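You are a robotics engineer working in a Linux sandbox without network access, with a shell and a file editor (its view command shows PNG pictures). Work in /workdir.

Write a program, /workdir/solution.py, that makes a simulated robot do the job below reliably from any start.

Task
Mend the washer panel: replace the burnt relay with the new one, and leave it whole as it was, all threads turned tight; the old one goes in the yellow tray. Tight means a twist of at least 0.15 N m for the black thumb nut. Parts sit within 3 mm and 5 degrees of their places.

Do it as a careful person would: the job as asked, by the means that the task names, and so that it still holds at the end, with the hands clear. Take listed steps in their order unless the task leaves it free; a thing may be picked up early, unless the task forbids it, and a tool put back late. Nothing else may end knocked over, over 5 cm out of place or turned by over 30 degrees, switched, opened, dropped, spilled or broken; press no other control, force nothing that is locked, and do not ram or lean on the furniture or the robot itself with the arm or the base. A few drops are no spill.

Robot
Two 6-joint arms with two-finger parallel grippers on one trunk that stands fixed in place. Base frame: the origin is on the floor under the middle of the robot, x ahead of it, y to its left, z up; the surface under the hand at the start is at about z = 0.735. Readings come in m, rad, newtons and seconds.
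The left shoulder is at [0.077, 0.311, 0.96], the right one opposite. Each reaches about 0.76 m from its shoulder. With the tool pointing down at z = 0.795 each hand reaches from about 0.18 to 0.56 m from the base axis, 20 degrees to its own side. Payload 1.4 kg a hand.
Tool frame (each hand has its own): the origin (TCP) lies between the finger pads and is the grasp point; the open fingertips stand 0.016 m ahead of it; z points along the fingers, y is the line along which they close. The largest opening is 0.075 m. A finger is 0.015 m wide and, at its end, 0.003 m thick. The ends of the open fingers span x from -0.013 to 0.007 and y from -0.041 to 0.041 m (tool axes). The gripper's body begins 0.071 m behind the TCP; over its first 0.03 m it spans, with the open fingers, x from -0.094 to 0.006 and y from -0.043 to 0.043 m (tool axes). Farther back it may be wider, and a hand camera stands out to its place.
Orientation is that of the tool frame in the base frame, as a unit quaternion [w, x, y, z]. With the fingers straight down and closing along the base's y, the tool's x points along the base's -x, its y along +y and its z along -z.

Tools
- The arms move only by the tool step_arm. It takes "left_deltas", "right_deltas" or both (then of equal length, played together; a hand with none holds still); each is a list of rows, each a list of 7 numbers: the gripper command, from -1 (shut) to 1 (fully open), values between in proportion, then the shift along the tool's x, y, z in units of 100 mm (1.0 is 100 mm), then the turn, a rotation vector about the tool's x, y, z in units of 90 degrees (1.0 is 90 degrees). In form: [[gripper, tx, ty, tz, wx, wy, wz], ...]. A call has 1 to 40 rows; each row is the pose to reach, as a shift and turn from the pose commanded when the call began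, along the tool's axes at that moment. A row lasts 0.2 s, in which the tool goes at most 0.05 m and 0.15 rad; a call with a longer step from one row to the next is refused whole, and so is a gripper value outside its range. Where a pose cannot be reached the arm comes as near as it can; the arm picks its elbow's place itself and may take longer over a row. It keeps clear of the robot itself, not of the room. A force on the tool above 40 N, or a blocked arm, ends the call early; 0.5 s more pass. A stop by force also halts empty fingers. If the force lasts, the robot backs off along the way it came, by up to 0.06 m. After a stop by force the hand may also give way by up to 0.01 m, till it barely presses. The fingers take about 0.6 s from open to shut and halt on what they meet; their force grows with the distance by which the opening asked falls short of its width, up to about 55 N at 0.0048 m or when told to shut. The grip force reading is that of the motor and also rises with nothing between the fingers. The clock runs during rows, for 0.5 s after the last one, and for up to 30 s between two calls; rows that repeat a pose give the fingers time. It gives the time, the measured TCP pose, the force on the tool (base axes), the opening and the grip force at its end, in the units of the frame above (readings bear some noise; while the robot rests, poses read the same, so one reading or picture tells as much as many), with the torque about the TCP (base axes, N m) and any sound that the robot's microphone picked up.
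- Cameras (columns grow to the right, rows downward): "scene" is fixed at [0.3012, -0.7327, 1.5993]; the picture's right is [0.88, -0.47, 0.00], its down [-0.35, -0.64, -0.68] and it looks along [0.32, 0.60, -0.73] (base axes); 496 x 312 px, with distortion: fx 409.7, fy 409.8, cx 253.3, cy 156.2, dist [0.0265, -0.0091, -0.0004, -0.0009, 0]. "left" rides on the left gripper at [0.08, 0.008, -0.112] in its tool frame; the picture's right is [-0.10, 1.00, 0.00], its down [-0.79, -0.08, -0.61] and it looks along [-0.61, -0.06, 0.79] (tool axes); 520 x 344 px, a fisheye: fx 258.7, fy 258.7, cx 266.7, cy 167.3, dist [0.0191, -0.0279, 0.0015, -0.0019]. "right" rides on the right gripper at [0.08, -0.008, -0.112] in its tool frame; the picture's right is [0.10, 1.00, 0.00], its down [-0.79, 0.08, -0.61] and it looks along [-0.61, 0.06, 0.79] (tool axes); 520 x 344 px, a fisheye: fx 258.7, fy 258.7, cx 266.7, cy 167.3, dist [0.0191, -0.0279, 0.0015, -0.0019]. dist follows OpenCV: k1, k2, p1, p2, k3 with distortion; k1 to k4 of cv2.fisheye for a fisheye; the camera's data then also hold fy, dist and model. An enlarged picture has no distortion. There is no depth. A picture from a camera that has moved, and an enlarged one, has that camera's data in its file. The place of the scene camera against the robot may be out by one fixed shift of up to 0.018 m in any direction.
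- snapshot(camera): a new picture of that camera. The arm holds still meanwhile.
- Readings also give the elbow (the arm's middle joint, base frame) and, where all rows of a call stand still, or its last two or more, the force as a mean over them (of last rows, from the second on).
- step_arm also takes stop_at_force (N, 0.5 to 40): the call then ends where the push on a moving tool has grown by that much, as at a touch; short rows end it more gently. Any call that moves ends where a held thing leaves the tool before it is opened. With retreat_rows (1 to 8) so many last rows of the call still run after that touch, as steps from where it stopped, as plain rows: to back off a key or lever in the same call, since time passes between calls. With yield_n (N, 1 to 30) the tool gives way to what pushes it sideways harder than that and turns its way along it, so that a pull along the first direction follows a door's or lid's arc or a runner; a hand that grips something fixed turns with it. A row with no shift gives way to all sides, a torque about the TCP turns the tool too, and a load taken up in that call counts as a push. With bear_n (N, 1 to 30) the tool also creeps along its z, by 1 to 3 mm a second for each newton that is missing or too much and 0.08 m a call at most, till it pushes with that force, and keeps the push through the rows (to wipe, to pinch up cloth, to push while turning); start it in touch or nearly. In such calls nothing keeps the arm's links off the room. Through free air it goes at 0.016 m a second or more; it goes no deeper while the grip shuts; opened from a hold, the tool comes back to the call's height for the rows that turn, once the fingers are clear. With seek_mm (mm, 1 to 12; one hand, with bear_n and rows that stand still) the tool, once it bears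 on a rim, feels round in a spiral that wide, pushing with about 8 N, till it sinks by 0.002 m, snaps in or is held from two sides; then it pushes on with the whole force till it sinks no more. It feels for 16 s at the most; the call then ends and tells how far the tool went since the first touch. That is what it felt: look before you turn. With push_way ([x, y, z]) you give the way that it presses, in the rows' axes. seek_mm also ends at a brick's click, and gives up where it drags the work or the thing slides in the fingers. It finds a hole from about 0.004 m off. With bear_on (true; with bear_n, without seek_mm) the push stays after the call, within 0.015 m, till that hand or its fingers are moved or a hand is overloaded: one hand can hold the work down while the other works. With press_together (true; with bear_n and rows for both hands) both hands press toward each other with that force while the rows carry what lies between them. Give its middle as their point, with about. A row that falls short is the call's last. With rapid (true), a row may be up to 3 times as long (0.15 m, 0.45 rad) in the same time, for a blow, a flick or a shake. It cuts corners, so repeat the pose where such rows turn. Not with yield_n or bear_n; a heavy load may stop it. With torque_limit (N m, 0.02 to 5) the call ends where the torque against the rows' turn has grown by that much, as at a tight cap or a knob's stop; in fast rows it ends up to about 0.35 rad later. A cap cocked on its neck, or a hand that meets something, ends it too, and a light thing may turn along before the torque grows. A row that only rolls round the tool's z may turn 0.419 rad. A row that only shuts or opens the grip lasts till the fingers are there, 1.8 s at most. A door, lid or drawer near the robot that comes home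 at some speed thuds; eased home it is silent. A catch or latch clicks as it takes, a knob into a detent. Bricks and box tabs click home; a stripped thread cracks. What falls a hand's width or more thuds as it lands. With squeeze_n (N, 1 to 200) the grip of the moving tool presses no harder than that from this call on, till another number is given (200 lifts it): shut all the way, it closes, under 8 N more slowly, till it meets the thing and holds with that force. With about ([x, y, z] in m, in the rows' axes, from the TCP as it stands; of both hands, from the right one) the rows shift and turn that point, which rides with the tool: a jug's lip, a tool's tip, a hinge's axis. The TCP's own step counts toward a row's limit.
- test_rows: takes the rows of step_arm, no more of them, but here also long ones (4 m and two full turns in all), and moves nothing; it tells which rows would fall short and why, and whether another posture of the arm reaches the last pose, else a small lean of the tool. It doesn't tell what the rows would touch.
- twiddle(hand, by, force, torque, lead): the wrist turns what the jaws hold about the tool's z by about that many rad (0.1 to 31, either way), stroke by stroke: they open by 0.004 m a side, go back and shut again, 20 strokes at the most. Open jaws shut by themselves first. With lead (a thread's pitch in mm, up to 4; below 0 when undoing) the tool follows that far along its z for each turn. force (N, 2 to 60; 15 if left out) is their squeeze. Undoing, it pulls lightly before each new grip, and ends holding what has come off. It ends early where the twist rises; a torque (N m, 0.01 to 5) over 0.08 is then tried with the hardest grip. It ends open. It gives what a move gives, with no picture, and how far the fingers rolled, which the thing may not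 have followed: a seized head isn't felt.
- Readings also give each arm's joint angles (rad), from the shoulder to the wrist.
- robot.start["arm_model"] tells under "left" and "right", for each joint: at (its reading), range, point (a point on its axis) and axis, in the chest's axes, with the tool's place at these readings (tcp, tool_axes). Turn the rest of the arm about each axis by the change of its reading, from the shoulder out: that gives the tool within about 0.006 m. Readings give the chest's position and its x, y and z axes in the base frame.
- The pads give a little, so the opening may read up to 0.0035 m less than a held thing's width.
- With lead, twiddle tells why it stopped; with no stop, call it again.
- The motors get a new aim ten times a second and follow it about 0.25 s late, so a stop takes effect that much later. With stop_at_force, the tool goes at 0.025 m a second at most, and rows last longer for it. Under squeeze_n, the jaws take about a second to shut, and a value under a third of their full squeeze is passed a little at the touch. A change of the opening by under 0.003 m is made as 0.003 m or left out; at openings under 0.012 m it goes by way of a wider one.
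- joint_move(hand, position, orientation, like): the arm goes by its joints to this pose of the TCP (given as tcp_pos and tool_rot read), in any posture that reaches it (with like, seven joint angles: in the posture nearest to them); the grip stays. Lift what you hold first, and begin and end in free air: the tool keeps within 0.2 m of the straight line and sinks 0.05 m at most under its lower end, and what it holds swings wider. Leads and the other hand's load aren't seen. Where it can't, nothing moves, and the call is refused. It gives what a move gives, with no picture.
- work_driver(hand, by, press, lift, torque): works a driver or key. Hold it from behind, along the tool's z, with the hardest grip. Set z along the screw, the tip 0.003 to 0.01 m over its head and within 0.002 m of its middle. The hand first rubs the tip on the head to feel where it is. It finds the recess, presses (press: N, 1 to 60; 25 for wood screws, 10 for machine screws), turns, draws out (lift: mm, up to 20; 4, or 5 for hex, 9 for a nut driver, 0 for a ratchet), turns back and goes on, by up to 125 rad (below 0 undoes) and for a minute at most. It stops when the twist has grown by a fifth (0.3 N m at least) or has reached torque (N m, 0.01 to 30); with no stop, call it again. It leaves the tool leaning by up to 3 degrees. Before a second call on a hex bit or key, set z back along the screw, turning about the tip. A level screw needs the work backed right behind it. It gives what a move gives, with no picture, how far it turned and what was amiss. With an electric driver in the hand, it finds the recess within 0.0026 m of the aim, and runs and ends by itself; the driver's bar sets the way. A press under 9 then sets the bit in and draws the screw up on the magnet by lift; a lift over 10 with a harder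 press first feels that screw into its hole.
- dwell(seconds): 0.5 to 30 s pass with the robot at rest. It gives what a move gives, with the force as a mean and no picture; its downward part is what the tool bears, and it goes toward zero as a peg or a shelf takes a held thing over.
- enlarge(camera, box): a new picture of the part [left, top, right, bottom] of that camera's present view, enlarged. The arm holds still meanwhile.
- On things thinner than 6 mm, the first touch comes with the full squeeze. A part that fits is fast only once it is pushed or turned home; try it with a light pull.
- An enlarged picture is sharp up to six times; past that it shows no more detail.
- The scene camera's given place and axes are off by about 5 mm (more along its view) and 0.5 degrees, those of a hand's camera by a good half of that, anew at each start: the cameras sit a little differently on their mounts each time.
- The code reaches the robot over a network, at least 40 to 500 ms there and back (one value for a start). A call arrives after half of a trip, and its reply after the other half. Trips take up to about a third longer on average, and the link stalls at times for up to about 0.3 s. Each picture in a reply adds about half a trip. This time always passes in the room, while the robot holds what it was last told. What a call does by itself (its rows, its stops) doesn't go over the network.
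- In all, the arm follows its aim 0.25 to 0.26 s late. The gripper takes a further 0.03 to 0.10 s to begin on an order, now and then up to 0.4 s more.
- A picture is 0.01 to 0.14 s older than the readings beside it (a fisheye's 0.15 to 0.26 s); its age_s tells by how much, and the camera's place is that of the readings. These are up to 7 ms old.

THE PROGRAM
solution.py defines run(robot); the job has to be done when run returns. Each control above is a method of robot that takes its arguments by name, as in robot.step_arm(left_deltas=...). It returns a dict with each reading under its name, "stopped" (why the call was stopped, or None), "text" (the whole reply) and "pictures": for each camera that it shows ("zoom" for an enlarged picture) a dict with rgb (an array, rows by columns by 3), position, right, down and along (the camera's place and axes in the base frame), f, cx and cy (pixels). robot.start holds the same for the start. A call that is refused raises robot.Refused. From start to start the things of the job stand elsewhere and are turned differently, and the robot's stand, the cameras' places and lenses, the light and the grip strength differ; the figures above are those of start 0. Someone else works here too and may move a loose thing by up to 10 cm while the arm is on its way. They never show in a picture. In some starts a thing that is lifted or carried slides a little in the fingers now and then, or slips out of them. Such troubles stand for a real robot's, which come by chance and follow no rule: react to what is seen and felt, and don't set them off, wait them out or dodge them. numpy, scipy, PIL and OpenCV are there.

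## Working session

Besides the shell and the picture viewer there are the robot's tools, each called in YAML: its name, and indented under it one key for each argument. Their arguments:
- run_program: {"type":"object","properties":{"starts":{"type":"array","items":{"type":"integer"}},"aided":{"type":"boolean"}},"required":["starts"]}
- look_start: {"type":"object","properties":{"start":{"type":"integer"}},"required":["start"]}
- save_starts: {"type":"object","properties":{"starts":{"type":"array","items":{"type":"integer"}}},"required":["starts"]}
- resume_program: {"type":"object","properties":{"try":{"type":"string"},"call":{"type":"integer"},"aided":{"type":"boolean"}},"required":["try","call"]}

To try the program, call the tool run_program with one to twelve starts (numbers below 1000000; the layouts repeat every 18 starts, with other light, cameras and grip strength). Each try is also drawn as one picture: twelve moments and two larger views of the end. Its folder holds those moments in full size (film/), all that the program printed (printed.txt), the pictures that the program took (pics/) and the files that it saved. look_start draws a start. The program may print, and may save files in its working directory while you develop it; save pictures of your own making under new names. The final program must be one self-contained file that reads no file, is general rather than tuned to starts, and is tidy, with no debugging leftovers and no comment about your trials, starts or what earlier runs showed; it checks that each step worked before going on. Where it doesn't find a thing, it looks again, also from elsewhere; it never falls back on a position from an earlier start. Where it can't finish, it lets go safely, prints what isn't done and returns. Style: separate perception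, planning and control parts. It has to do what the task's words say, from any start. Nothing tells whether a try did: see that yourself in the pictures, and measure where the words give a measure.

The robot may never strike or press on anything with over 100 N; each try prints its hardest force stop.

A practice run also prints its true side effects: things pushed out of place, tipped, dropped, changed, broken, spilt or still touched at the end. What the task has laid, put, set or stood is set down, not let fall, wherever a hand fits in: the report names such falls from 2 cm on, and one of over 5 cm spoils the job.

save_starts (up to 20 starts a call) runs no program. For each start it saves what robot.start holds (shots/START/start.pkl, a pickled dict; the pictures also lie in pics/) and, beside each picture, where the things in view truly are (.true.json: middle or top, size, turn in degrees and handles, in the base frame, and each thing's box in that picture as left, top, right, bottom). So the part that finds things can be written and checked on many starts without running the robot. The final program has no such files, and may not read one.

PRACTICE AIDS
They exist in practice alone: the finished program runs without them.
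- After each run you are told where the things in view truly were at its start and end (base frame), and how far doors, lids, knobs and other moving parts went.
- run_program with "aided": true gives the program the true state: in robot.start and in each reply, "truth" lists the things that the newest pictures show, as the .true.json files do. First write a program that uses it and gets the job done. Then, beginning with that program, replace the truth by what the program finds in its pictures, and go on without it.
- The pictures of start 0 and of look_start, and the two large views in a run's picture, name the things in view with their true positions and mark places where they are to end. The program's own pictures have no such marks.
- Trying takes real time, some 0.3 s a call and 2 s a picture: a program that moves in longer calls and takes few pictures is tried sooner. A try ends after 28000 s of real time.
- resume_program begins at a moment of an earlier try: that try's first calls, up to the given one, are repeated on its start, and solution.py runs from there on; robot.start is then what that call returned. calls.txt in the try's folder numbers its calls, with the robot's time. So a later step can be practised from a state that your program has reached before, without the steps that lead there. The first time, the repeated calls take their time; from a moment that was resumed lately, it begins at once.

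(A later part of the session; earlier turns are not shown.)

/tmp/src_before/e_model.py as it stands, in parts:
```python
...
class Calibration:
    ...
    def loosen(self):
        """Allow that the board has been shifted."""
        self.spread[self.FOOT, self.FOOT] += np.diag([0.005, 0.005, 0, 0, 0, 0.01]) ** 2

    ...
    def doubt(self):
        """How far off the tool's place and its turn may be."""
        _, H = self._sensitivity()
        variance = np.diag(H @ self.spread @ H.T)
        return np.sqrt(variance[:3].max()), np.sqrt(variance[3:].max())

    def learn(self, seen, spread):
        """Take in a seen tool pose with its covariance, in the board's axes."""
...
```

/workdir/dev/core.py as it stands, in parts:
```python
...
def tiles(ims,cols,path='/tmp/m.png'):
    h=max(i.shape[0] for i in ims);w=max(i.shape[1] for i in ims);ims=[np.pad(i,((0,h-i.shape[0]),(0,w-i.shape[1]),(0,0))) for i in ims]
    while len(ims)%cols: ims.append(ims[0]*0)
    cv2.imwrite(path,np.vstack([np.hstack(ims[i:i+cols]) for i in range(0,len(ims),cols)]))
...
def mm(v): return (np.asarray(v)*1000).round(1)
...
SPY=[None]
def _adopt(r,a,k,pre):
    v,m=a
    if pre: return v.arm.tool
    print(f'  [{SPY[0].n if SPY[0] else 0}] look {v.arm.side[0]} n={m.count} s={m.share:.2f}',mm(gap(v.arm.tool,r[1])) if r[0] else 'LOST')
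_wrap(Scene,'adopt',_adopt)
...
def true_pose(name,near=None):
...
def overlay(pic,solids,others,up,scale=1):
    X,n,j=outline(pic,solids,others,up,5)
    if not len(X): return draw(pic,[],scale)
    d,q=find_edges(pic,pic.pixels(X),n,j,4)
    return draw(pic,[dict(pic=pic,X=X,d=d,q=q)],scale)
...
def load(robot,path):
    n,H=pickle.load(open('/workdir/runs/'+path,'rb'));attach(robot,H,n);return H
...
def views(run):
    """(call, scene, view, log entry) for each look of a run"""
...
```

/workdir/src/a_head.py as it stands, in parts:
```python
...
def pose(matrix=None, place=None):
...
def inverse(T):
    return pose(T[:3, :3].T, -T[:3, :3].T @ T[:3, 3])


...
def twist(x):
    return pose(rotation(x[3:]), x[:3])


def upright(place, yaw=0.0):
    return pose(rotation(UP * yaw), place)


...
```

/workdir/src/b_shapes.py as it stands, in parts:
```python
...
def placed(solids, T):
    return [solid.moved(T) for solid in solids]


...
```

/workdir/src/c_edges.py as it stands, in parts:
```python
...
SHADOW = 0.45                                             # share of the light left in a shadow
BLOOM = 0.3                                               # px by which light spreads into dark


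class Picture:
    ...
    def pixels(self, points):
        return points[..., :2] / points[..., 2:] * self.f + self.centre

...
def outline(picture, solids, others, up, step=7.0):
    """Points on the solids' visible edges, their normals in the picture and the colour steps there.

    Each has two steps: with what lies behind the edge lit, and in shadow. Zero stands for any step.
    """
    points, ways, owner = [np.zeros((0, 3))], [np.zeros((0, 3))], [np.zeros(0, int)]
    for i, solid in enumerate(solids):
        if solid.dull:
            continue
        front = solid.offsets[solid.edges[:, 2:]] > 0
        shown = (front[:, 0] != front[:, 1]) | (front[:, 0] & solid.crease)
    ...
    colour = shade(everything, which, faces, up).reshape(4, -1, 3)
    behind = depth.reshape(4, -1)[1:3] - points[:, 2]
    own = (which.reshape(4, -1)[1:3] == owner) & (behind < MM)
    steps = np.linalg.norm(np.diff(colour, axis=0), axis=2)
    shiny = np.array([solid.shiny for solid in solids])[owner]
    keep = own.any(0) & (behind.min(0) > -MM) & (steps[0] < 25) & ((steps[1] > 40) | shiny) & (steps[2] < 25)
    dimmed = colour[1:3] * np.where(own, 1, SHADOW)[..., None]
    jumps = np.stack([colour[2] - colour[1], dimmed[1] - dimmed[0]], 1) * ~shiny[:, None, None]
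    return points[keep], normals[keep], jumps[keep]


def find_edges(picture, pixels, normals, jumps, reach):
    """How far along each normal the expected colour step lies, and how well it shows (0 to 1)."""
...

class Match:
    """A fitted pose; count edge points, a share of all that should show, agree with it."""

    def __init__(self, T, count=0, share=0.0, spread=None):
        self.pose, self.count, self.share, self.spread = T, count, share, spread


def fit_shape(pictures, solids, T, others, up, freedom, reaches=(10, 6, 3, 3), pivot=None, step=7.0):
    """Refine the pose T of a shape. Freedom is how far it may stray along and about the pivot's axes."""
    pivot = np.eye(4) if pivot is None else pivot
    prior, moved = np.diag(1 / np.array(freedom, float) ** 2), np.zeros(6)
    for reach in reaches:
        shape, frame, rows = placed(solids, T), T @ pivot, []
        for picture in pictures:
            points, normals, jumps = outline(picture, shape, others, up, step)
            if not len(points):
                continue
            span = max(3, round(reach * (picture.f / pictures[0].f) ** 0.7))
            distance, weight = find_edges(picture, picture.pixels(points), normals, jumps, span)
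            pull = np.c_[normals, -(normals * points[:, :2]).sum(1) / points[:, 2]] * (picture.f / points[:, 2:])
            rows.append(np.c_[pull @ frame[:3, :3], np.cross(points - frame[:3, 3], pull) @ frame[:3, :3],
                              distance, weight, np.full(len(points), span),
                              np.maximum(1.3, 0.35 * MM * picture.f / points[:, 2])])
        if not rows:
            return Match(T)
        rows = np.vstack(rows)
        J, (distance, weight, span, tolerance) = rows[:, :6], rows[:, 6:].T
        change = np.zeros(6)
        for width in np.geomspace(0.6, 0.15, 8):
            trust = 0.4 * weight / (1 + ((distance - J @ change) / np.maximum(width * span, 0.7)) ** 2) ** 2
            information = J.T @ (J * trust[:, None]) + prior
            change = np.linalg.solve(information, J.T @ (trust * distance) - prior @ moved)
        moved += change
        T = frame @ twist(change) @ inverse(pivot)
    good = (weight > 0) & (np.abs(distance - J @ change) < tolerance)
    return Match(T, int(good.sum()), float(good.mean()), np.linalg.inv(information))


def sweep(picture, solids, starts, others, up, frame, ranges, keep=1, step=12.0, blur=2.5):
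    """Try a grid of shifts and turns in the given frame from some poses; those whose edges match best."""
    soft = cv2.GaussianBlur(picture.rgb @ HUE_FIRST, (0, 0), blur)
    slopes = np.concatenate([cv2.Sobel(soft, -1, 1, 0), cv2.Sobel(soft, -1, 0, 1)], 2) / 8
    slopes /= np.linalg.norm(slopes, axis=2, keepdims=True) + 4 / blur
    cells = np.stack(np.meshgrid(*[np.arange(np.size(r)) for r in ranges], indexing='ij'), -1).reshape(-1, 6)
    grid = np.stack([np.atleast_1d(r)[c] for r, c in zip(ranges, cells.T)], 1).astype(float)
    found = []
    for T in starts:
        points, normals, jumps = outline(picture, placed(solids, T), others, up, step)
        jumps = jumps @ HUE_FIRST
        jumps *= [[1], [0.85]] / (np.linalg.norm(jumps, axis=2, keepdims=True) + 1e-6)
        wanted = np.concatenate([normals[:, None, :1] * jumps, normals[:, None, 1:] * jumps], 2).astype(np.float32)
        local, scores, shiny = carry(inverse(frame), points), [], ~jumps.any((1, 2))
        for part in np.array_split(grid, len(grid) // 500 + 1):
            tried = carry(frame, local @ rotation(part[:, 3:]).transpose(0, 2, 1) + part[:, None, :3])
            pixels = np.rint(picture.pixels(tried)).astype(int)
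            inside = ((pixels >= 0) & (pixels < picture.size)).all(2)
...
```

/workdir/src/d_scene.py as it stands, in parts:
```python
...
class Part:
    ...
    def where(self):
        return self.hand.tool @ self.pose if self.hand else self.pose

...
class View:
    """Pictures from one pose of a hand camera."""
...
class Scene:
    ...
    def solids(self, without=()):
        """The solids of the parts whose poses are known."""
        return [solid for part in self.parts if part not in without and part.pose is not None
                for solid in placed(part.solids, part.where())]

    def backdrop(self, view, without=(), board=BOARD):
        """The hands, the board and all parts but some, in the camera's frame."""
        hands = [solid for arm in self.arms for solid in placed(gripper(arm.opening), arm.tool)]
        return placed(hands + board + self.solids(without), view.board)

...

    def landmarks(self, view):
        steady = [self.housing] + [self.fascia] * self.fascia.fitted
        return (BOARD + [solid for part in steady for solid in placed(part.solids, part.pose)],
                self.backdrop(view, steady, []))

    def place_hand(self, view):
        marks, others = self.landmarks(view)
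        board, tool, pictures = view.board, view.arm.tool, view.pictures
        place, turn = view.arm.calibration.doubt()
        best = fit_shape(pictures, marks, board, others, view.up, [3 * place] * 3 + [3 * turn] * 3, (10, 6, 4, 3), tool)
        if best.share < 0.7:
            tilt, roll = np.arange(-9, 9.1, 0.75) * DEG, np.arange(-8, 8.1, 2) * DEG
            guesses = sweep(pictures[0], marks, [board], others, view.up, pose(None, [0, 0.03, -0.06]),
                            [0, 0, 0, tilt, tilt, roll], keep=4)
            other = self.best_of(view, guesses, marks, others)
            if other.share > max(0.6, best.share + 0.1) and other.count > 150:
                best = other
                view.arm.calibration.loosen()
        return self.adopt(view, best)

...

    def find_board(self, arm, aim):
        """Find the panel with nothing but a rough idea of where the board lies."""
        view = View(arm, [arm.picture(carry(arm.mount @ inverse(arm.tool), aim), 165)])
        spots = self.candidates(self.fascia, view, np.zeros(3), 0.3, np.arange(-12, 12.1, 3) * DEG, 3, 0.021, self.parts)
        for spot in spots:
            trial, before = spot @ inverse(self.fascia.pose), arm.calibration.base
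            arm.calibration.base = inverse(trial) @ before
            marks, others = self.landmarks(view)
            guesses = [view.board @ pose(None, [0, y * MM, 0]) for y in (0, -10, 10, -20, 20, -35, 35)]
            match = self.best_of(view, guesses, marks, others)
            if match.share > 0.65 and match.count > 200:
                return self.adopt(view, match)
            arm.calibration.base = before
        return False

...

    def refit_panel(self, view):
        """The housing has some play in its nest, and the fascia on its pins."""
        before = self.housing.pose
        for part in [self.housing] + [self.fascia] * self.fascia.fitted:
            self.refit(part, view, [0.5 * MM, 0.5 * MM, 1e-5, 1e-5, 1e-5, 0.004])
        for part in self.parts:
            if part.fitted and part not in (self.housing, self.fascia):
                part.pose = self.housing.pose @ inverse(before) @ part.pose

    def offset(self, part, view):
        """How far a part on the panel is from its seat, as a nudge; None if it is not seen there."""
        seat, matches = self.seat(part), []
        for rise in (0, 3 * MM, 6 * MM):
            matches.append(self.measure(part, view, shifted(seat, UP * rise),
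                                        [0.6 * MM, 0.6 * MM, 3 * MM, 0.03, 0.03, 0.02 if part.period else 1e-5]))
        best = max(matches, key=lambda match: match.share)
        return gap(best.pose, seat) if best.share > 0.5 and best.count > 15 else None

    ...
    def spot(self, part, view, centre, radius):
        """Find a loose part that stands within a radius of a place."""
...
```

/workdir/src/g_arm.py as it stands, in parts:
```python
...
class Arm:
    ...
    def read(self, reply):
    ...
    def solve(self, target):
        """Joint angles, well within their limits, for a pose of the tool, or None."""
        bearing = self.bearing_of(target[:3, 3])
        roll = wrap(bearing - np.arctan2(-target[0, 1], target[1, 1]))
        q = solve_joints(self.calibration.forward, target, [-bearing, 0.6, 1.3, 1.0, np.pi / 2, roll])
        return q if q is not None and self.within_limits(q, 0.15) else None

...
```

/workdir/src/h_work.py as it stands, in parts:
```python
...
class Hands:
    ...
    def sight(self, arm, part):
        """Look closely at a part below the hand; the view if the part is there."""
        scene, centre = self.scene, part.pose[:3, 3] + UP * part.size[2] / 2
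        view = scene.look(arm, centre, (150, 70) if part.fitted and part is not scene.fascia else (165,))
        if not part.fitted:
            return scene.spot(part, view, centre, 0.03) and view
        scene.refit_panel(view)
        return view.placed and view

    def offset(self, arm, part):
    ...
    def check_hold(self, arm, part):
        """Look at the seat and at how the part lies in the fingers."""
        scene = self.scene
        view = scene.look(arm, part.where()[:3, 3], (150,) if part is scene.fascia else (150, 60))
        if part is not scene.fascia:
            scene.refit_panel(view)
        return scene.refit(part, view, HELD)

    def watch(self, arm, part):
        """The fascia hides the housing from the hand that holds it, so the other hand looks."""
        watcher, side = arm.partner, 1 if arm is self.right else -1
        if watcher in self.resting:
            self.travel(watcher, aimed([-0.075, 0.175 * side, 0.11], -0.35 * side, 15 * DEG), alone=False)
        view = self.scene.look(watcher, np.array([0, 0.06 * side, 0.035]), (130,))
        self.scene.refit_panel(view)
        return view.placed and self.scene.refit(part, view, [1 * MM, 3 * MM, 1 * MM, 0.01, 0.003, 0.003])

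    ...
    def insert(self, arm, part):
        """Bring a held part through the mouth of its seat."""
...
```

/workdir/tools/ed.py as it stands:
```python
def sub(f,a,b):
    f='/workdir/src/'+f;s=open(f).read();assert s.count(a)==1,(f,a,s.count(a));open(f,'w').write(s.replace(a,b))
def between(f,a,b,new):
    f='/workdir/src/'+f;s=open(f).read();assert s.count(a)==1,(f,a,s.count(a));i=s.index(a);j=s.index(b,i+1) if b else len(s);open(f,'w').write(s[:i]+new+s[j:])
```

```bash
cd /workdir; cp -r src /tmp/src_old; cat > /tmp/e.py <<'E'
import sys;sys.path.insert(0,'/workdir/tools')
from ed import *
sub('c_edges.py','''    """Points on the solids' visible edges, their normals in the picture and the colour steps there.
''','''    """Points on the solids' visible edges, their normals in the picture, the colour steps there and their solids.
''')
sub('c_edges.py','return points[keep], normals[keep], jumps[keep]','return points[keep], normals[keep], jumps[keep], owner[keep]')
sub('c_edges.py','points, normals, jumps = outline(picture, placed(solids, T), others, up, step)','points, normals, jumps, _ = outline(picture, placed(solids, T), others, up, step)')
sub('c_edges.py','''BLOOM = 0.3                                               # px by which light spreads into dark
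''','''BLOOM = 0.3                                               # px by which light spreads into dark
SLACK = [0.6 * MM, 0.6 * MM, 0.004]                       # how a part lies in a seat that has some play
''')
between('c_edges.py','class Match:','def sweep(','''class Match:
    """A fitted pose; count edge points, a share of all that should show, agree with it."""

    def __init__(self, T, count=0, share=0.0, spread=None, slides=None):
        self.pose, self.count, self.share, self.spread, self.slides = T, count, share, spread, slides


def slid(slides):
    return [upright([x, y, 0], yaw) for x, y, yaw in slides.reshape(-1, 3)]


def fit_shape(pictures, solids, T, others, up, freedom, reaches=(10, 6, 3, 3), pivot=None, step=7.0, loose=()):
    """Refine the pose T of a shape. Freedom is how far it may stray along and about the pivot's axes.

    Each loose group of solids belongs to the shape, but may slide a little in its level plane.
    """
    pivot = np.eye(4) if pivot is None else pivot
    prior, moved = np.diag(1 / np.r_[freedom, SLACK * len(loose)] ** 2), np.zeros(6 + 3 * len(loose))
    group = np.repeat(np.arange(-1, len(loose)), [len(solids), *map(len, loose)])
    for reach in reaches:
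        shape, frame, rows = placed(solids, T), T @ pivot, []
        for body, slide in zip(loose, slid(moved[6:])):
            shape += placed(body, T @ slide)
        for picture in pictures:
            points, normals, jumps, owner = outline(picture, shape, others, up, step)
            if not len(points):
                continue
            span = max(3, round(reach * (picture.f / pictures[0].f) ** 0.7))
            distance, weight = find_edges(picture, picture.pixels(points), normals, jumps, span)
            pull = np.c_[normals, -(normals * points[:, :2]).sum(1) / points[:, 2]] * (picture.f / points[:, 2:])
            sliding = np.c_[pull @ T[:3, :2], np.cross(points - T[:3, 3], pull) @ T[:3, 2]]
            rows.append(np.column_stack([pull @ frame[:3, :3], np.cross(points - frame[:3, 3], pull) @ frame[:3, :3],
                                         *[sliding * (group[owner, None] == k) for k in range(len(loose))],
                                         distance, weight, np.full(len(points), span),
                                         np.maximum(1.3, 0.35 * MM * picture.f / points[:, 2])]))
        if not rows:
            return Match(T)
        rows = np.vstack(rows)
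        J, (distance, weight, span, tolerance) = rows[:, :-4], rows[:, -4:].T
        change = np.zeros(len(moved))
        for width in np.geomspace(0.6, 0.15, 8):
            trust = 0.4 * weight / (1 + ((distance - J @ change) / np.maximum(width * span, 0.7)) ** 2) ** 2
            information = J.T @ (J * trust[:, None]) + prior
            change = np.linalg.solve(information, J.T @ (trust * distance) - prior @ moved)
        moved += change
        T = frame @ twist(change[:6]) @ inverse(pivot)
    good = (weight > 0) & (np.abs(distance - J @ change) < tolerance)
    return Match(T, int(good.sum()), float(good.mean()), np.linalg.inv(information), moved[6:])


''')
between('d_scene.py','    def landmarks(self, view):','    def find_board(','''    def panel(self):
        """The housing has some play in its nest, and the fascia on its pins."""
        return [self.housing] + [self.fascia] * self.fascia.fitted

    def match_board(self, view, guess, place, turn, reaches, step=7.0):
        """Match the board and the panel on it, from a guess that may be off by so much."""
        panel = self.panel()
        return fit_shape(view.pictures, BOARD, guess, self.backdrop(view, panel, []), view.up, [place] * 3 + [turn] * 3,
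                         reaches, view.arm.tool, step, [placed(part.solids, part.home) for part in panel])

    def place_hand(self, view):
        place, turn = view.arm.calibration.doubt()
        best = self.match_board(view, view.board, 3 * place, 3 * turn, (10, 6, 4, 3))
        if best.share < 0.7:
            marks = BOARD + [solid for part in self.panel() for solid in placed(part.solids, part.home)]
            tilt, roll = np.arange(-9, 9.1, 0.75) * DEG, np.arange(-8, 8.1, 2) * DEG
            other = self.best_of(view, sweep(view.pictures[0], marks, [view.board], self.backdrop(view, self.panel(), []),
                                             view.up, pose(None, [0, 0.03, -0.06]), [0, 0, 0, tilt, tilt, roll], keep=4))
            if other.share > max(0.6, best.share + 0.1) and other.count > 150:
                best = other
                view.arm.calibration.loosen()
        return self.adopt(view, best)

    def best_of(self, view, guesses):
        """The best match of the board from rough guesses."""
        wide, matches = View(view.arm, view.pictures[:1]), []
        for guess in guesses:
            rough = self.match_board(wide, guess, 0.02, 0.1, (16, 12, 8, 6), 10)
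            matches.append(self.match_board(view, rough.pose, 0.01, 0.05, (7, 4, 3)))
        return max(matches, key=lambda match: match.share * np.sqrt(match.count))

    def adopt(self, view, match):
        """Correct the poses of the hand and the panel by a match of the board, if it is a good one."""
        if match.share < 0.55 or match.count < 100:
            return False
        arm, before = view.arm, self.housing.pose
        seen, spread = inverse(match.pose) @ arm.mount, match.spread[:6, :6]
        axes = np.kron(np.eye(2), seen[:3, :3])
        arm.calibration.learn(seen, axes @ spread @ axes.T)
        slides = match.slides + match.spread[6:, :6] @ np.linalg.solve(spread, axes.T @ gap(seen, arm.tool))
        for part, slide in zip(self.panel(), slid(slides)):
            part.pose = slide @ part.home
        for part in self.parts:
            if part.fitted and part not in self.panel():
                part.pose = self.housing.pose @ inverse(before) @ part.pose
        return True

''')
sub('d_scene.py','''            marks, others = self.landmarks(view)
            guesses = [view.board @ pose(None, [0, y * MM, 0]) for y in (0, -10, 10, -20, 20, -35, 35)]
            match = self.best_of(view, guesses, marks, others)
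''','''            match = self.best_of(view, [view.board @ pose(None, [0, y * MM, 0]) for y in (0, -10, 10, -20, 20, -35, 35)])
''')
between('d_scene.py','    def refit_panel(','    def offset(','')
sub('h_work.py','''        if not part.fitted:
            return scene.spot(part, view, centre, 0.03) and view
        scene.refit_panel(view)
        return view.placed and view
''','''        return (view.placed if part.fitted else scene.spot(part, view, centre, 0.03)) and view
''')
sub('h_work.py','''        if part is not scene.fascia:
            scene.refit_panel(view)
''','')
sub('h_work.py','''        self.scene.refit_panel(view)
''','')
E
python3 /tmp/e.py; sed -i 's/X,n,j=outline(/X,n,j,_=outline(/; s/^    v,m=a$/    sc,v,m=a/' dev/core.py
python3 - <<'E'
s=open('/workdir/dev/core.py').read()
s=s.replace("mm(gap(v.arm.tool,r[1])) if r[0] else 'LOST')","mm(gap(v.arm.tool,r[1])) if r[0] else 'LOST',mm(m.slides) if r[0] and np.abs(m.slides*np.tile([1,1,.12],len(m.slides)//3)).max()>.0011 else '')")
open('/workdir/dev/core.py','w').write(s)
E
cat > /tmp/f.py <<'E'
import sys;sys.path.insert(0,'/workdir/dev')
from core import *
run=sys.argv[1];V=views(run)
L=pickle.load(open(f'/workdir/runs/{run}/log.pkl','rb'))
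class S: pass
for n,(sc,v,e) in V.items():
    arm=v.arm;held=[p for p in sc.parts if p.hand is arm]
    if not held or not int(sys.argv[2])<=n<=int(sys.argv[3]): continue
    s=S();s.log=[x for x in L if x['n']<=n];SPY[0]=s
    p=held[0];was=p.where()[:3,3];t=time.time()
    m=sc.match_board(v,v.board,.004,.02,(10,6,4,3))
    arm.tool=inverse(m.pose)@arm.mount
    if m.count: print(n,p.name,m.count,round(m.share,2),'was',mm(was),'now',mm(p.where()[:3,3]),true_pose(p.name,was)[0],'slides',mm(m.slides),'sd',mm(np.sqrt(np.diag(m.spread)))[[0,1,2,6,7]],round(time.time()-t,1))
E
python3 /tmp/f.py 033_start5 200 550
```

```text
216 new relay 919 0.98 was [-0.8 80.4 37.3] now [-0.4 80.1 37.4] [1.0, 80.0, 36.0] slides [ 0.3 -0.4 -0.9] sd [0.1 0.2 0.1 0.2 0.1] 0.3
219 new relay 907 0.98 was [-0.5 81.9 26.8] now [-0.4 81.4 27. ] [0.0, 81.0, 26.0] slides [ 0.2 -0.5 -0.1] sd [0.1 0.1 0.1 0.2 0.1] 0.3
230 new relay 861 0.96 was [ 0.4 81.7 20. ] now [ 0.4 81.5 20. ] [0.0, 81.0, 20.0] slides [ 0.  -0.3  1.9] sd [0.1 0.1 0.1 0.2 0.1] 0.3
254 hood 726 0.97 was [-0.4 78.2 44.8] now [-0.4 78.1 44.9] [-1.0, 78.0, 46.0] slides [ 0.1 -0.3  1.5] sd [0.1 0.2 0.1 0.2 0.2] 0.3
257 hood 779 0.98 was [-1.  80.9 27.2] now [-1.  80.8 27.1] [-2.0, 81.0, 28.0] slides [-0.1 -0.4  1.2] sd [0.1 0.1 0.1 0.2 0.1] 0.3
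275 hood 724 0.98 was [ 1.4 81.1 16.1] now [ 1.3 81.1 16.2] [1.0, 81.0, 16.0] slides [-0.1 -0.2  0.3] sd [0.1 0.1 0.1 0.2 0.1] 0.3
291 fascia 2 1.0 was [-1.   1.5 73.8] now [-1.   1.2 73.1] [0.0, -3.0, 72.0] slides [0. 0. 0.] sd [3.8 4.  3.8 0.6 0.6] 0.1
355 left nut 684 0.85 was [ -1.  119.7  64.8] now [ -1.8 119.3  64.9] [-3.0, 120.0, 65.0] slides [-0.   0.5 -1.9 -0.6 -0.3 -0.5] sd [0.1 0.1 0.2 0.2 0.2] 0.4
358 left nut 613 0.77 was [  2.  121.7  63.6] now [  1.7 121.5  63.7] [1.0, 121.0, 63.0] slides [ 0.   0.7 -1.6 -0.4 -0.3 -2.3] sd [0.1 0.1 0.2 0.2 0.1] 0.4
374 left nut 734 0.85 was [  0.2 122.8  51.5] now [  0.2 122.4  52.1] [1.0, 122.0, 51.0] slides [-0.1 -0.5 -1.7  0.1 -0.6 -4.8] sd [0.1 0.1 0.2 0.2 0.1] 0.4
427 right nut 540 0.87 was [  -4.4 -120.9   68.8] now [  -2.7 -120.9   68.9] [-2.0, -121.0, 66.0] slides [ 0.2  0.3  2.6  0.8 -0.3 -2.7] sd [0.2 0.2 0.3 0.3 0.2] 0.3
430 right nut 541 0.84 was [  -0.5 -123.3   61.3] now [   0.9 -123.3   61.9] [2.0, -124.0, 60.0] slides [-0.2  0.9 -2.6  0.8 -0.1 -2.6] sd [0.1 0.2 0.3 0.3 0.2] 0.4
447 right nut 649 0.86 was [  -3.9 -121.9   54.2] now [  -0.9 -121.7   52.9] [0.0, -122.0, 51.0] slides [-0.1 -0.  -0.4  1.  -0.  -0.2] sd [0.1 0.2 0.3 0.2 0.1] 0.4
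458 right nut 637 0.85 was [  -4.9 -122.1   56.4] now [  -2.6 -122.    55.5] [-2.0, -122.0, 53.0] slides [-0.4  0.1 -1.2  0.6  0.1 -0.7] sd [0.1 0.2 0.3 0.2 0.1] 0.4
461 right nut 560 0.86 was [  -3.8 -122.4   59.2] now [  -1.5 -122.    58.3] [0.0, -122.0, 55.0] slides [-0.2  0.3 -1.4  0.8  0.2 -2.3] sd [0.1 0.2 0.3 0.3 0.3] 0.4
478 right nut 644 0.86 was [  -4.5 -122.1   55.5] now [  -0.9 -121.9   53.5] [0.0, -122.0, 51.0] slides [ 0.1 -0.  -0.2  1.1 -0.1  0.6] sd [0.1 0.2 0.2 0.2 0.1] 0.4
489 right nut 568 0.85 was [  -5.7 -122.    59.7] now [  -1.6 -121.7   57.3] [0.0, -122.0, 55.0] slides [0.3 0.3 0.9 1.3 0.  1.1] sd [0.1 0.2 0.3 0.2 0.3] 0.4
492 right nut 597 0.86 was [  -3.1 -122.8   61.5] now [   0.7 -122.2   59.5] [2.0, -123.0, 57.0] slides [ 0.4 -0.8  0.8  1.4  0.   0.5] sd [0.1 0.2 0.3 0.2 0.2] 0.4
517 right nut 564 0.84 was [  -5.4 -122.1   57.4] now [  -2.1 -122.4   55.8] [-1.0, -122.0, 53.0] slides [-0.   0.2  0.1  1.1 -0.5 -0.7] sd [0.1 0.2 0.3 0.2 0.3] 0.4
520 right nut 579 0.86 was [  -4.9 -121.8   59.3] now [  -1.2 -122.    56.6] [0.0, -122.0, 54.0] slides [-0.   0.2  0.2  1.  -0.5  0.6] sd [0.1 0.2 0.3 0.2 0.3] 0.4
543 right nut 583 0.85 was [  -5.8 -122.2   59.7] now [  -1.5 -122.1   57. ] [0.0, -122.0, 54.0] slides [ 0.2 -0.2  0.7  1.3 -0.2  2.3] sd [0.1 0.2 0.3 0.2 0.1] 0.4
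546 right nut 462 0.75 was [  -4.4 -118.7   60.5] now [  -0.2 -119.1   57.9] [1.0, -122.0, 55.0] slides [ 0.2  1.1 -0.1  1.3 -1.1  2.9] sd [0.2 0.4 0.3 0.3 0.4] 0.4
```

```bash
cd /workdir; cat > /tmp/f2.py <<'E'
import sys;sys.path.insert(0,'/workdir/dev')
from core import *
import re
for run in sys.argv[1:]:
  V=views(run);txt=open(f'/workdir/runs/{run}/printed.txt').read()
  for n,side,c,s,rest in re.findall(r'\[(\d+)\] look (\w) n=(\d+) s=([\d.]+) (.)',txt):
    if float(s)>=.8 or int(n) not in V or (run=='033_start5' and int(n)>350): continue
    sc,v,e=V[int(n)];m=sc.match_board(v,v.board,.006,.03,(10,6,4,3))
    print(run,n,side,'was',c,s,rest,'now',m.count,round(m.share,2),mm(gap(inverse(m.pose)@v.arm.mount,v.arm.tool)).round(),'aim',mm(e['scene']['aim']).round())
E
python3 /tmp/f2.py 033_start5 033_start3 033_start12
```

```text
033_start5 10 r was 47 0.26 L now 48 0.26 [-4. -0.  4. 14.  4.  7.] aim [   0. -255.   10.]
033_start5 90 l was 379 0.49 L now 455 0.59 [-4.  2. -4.  9. -3. -4.] aim [ -0. 122.  52.]
033_start5 117 l was 577 0.73 [ now 735 0.92 [ -2.   0.   0.   1. -27.   4.] aim [ -0. 122.  52.]
033_start5 120 l was 765 0.79 [ now 936 0.92 [ -1.  -0.  -1.  -0. -10.  -0.] aim [ -0. 122.  58.]
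033_start5 318 r was 0 0.00 L now 0 0.0 [ 0. -0. -0.  0.  0.  0.] aim [-1. -0. 38.]
033_start3 54 r was 272 0.46 L now 374 0.64 [ 1.  0.  0.  9.  9. -2.] aim [  -0. -122.   52.]
033_start3 114 l was 491 0.72 [ now 514 0.84 [-0. -0.  1.  3. -6. -3.] aim [ -0. 121.  52.]
033_start3 142 l was 625 0.55 [ now 713 0.64 [-0.  1. -0.  1. -2. -0.] aim [-0. 80. 28.]
033_start12 81 l was 498 0.76 [ now 594 0.9 [ 2. -0. -0.  2. 17. -2.] aim [ -0. 122.  52.]
033_start12 105 l was 387 0.57 [ now 510 0.81 [ 0. -1.  1.  3.  3.  0.] aim [  0. 122.  52.]
033_start12 296 r was 0 0.00 L now 0 0.0 [ 0. -0. -0.  0.  0.  0.] aim [-2.  1. 66.]
```

```bash
cd /workdir; cat > /tmp/lm.py <<'E'
import sys;sys.path.insert(0,'/workdir/dev')
from core import *
ims=[]
for arg in sys.argv[1:]:
    run,n,*k=arg.split(':');sc,v,e=views(run)[int(n)]
    m=sc.match_board(v,v.board,.006,.03,(10,6,4,3));v.arm.tool=inverse(m.pose)@v.arm.mount
    marks=BOARD+[s for p,sl in zip(sc.panel(),slid(m.slides if m.slides is not None else np.zeros(6))) for s in placed(p.solids,sl@p.home)]
    print(arg,m.count,m.share,m.slides if m.slides is None else mm(m.slides))
    for p in (v.pictures if not k else [v.pictures[int(k[0])]]):
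        ims.append(overlay(p,placed(marks,v.board),sc.backdrop(v,sc.panel(),[]),v.up,1))
tiles(ims,min(3,len(ims)))
E
python3 /tmp/lm.py 033_start5:90 033_start3:54 033_start3:142
```

```text
033_start5:90 455 0.586340206185567 [ 0.3 -0.6 -1.8  0.3 -0.6 -1.8]
033_start3:54 374 0.6437177280550774 [-0.2  0.   1.8  0.6 -0.7  1.3]
033_start3:142 713 0.6371760500446828 [-0.2 -0.5  1.3]
```

View /tmp/m.png

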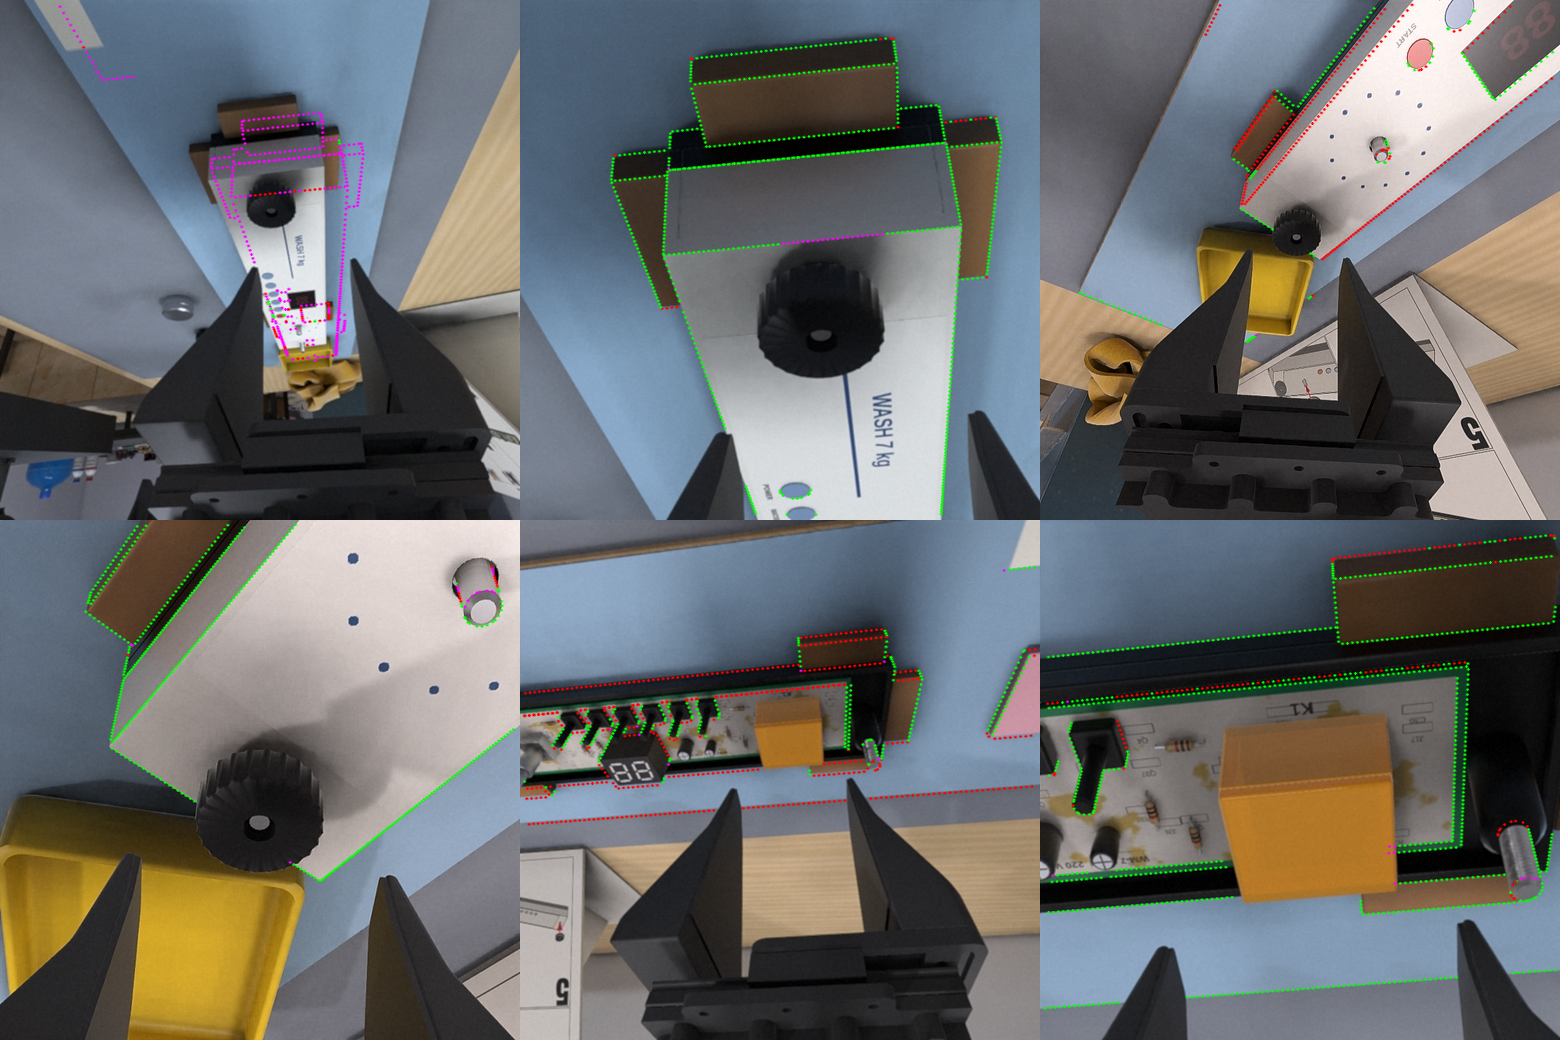

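```bash
cd /workdir; cat > /tmp/t.py <<'E'
import sys;sys.path.insert(0,'/workdir/dev')
from core import *
for arg in sys.argv[1:]:
  run,n=arg.split(':');n=int(n);L=pickle.load(open(f'/workdir/runs/{run}/log.pkl','rb'));calls=open(f'/workdir/runs/{run}/calls.txt').read().split('\n')
  for e in L:
    if n-3<=e['n']<=n+1:
        if e['kind']=='enlarge':
            z=e['r']['pictures']['zoom'];print(calls[e['n']-1],{k:np.round(v,4) for k,v in z.items() if k in('position','age_s')},[k for k in e['r']])
        else:
            k=[x for x in e['kw'] if x.endswith('deltas')][0];s=k.split('_')[0];rows=np.array(e['kw'][k])
            print(calls[e['n']-1],s,len(rows),'steps mm',mm(np.linalg.norm(np.diff(rows[-7:,1:4],axis=0),axis=1)/10).round(),'mrad',mm(np.linalg.norm(np.diff(rows[-7:,4:],axis=0),axis=1)*1.57).round(),e['r'][s+'_tcp_pos'],e['r'][s+'_joint angles'])
E
python3 /tmp/t.py 033_start5:90 033_start3:54 033_start3:142
```

```text
87 265.4 s step_arm right 18 steps mm [16. 10.  4.  0.  0.  6.] mrad [19. 13.  4.  0.  0. 20.] [0.2816, -0.3506, 0.9192] [-0.188, -0.061, 0.0, 2.117, 1.0, 1.55, -0.272]
88 271.1 s step_arm left 24 steps mm [11.  7.  2.  0.  0.  6.] mrad [47. 30. 10.  0.  0. 18.] [0.5422, 0.067, 0.8338] [0.394, 1.199, 0.0, 0.532, 1.257, 1.164, -1.112]
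89 271.4 s enlarge {'position': array([0.5498, 0.1861, 0.9014]), 'age_s': np.float64(0.222)} ['stopped', '1.25 times; it has an f, cx and cy of its own', 'truth', 'pictures']
90 271.8 s enlarge {'position': array([0.5485, 0.1866, 0.8999]), 'age_s': np.float64(0.216)} ['stopped', '3.20 times; it has an f, cx and cy of its own', 'truth', 'pictures']
91 277.3 s step_arm left 10 steps mm [31.  6.  2.  0.  0. 12.] mrad [50.  4.  7.  0.  0. 22.] [0.5295, 0.0703, 0.7964] [0.398, 1.166, 0.0, 0.74, 1.122, 1.164, -1.119]
51 102.8 s step_arm right 9 steps mm [ 7.  5.  2.  0.  0. 10.] mrad [ 0.  0.  1.  0.  0. 21.] [0.3976, -0.0814, 0.7815] [0.572, 0.668, 0.0, 1.738, 0.515, 1.58, 0.058]
52 109.2 s step_arm right 29 steps mm [5. 3. 1. 0. 0. 6.] mrad [49. 31. 11.  0.  0. 19.] [0.5285, -0.1333, 0.8297] [0.342, 1.03, 0.0, 0.862, 1.208, 1.82, 1.321]
53 109.4 s enlarge {'position': array([ 0.4652, -0.0483,  0.9178]), 'age_s': np.float64(0.2)} ['stopped', '1.27 times; it has an f, cx and cy of its own', 'truth', 'pictures']
54 109.6 s enlarge {'position': array([ 0.4651, -0.0484,  0.9178]), 'age_s': np.float64(0.2)} ['stopped', '3.34 times; it has an f, cx and cy of its own', 'truth', 'pictures']
55 114.1 s step_arm right 9 steps mm [ 7.  5.  3.  0.  0. 12.] mrad [ 3.  3.  6.  0.  0. 22.] [0.5278, -0.1344, 0.7999] [0.34, 1.047, 0.0, 0.946, 1.107, 1.82, 1.33]
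139 417.5 s step_arm right 24 steps mm [11.  6.  2.  0.  0.  3.] mrad [71. 30. 10.  0.  0. 20.] [0.3028, -0.3393, 0.9179] [-0.15, -0.037, 0.0, 2.096, 0.939, 1.548, -0.14]
140 423.2 s step_arm left 25 steps mm [ 3. 14.  4.  0.  0. 12.] mrad [ 0. 18.  0.  0.  0. 21.] [0.5276, 0.0628, 0.8208] [0.45, 1.04, 0.0, 0.887, 0.949, 1.637, 0.504]
141 423.3 s enlarge {'position': array([0.4203, 0.0706, 0.9063]), 'age_s': np.float64(0.239)} ['stopped', '1.27 times; it has an f, cx and cy of its own', 'truth', 'pictures']
142 423.5 s enlarge {'position': array([0.4203, 0.0706, 0.9063]), 'age_s': np.float64(0.229)} ['stopped', '3.27 times; it has an f, cx and cy of its own', 'truth', 'pictures']
143 429.1 s step_arm left 11 steps mm [ 6.  4.  2.  0.  0. 12.] mrad [ 1.  1.  3.  0.  0. 21.] [0.5258, 0.0626, 0.7818] [0.454, 1.077, 0.0, 0.976, 0.826, 1.644, 0.508]
```

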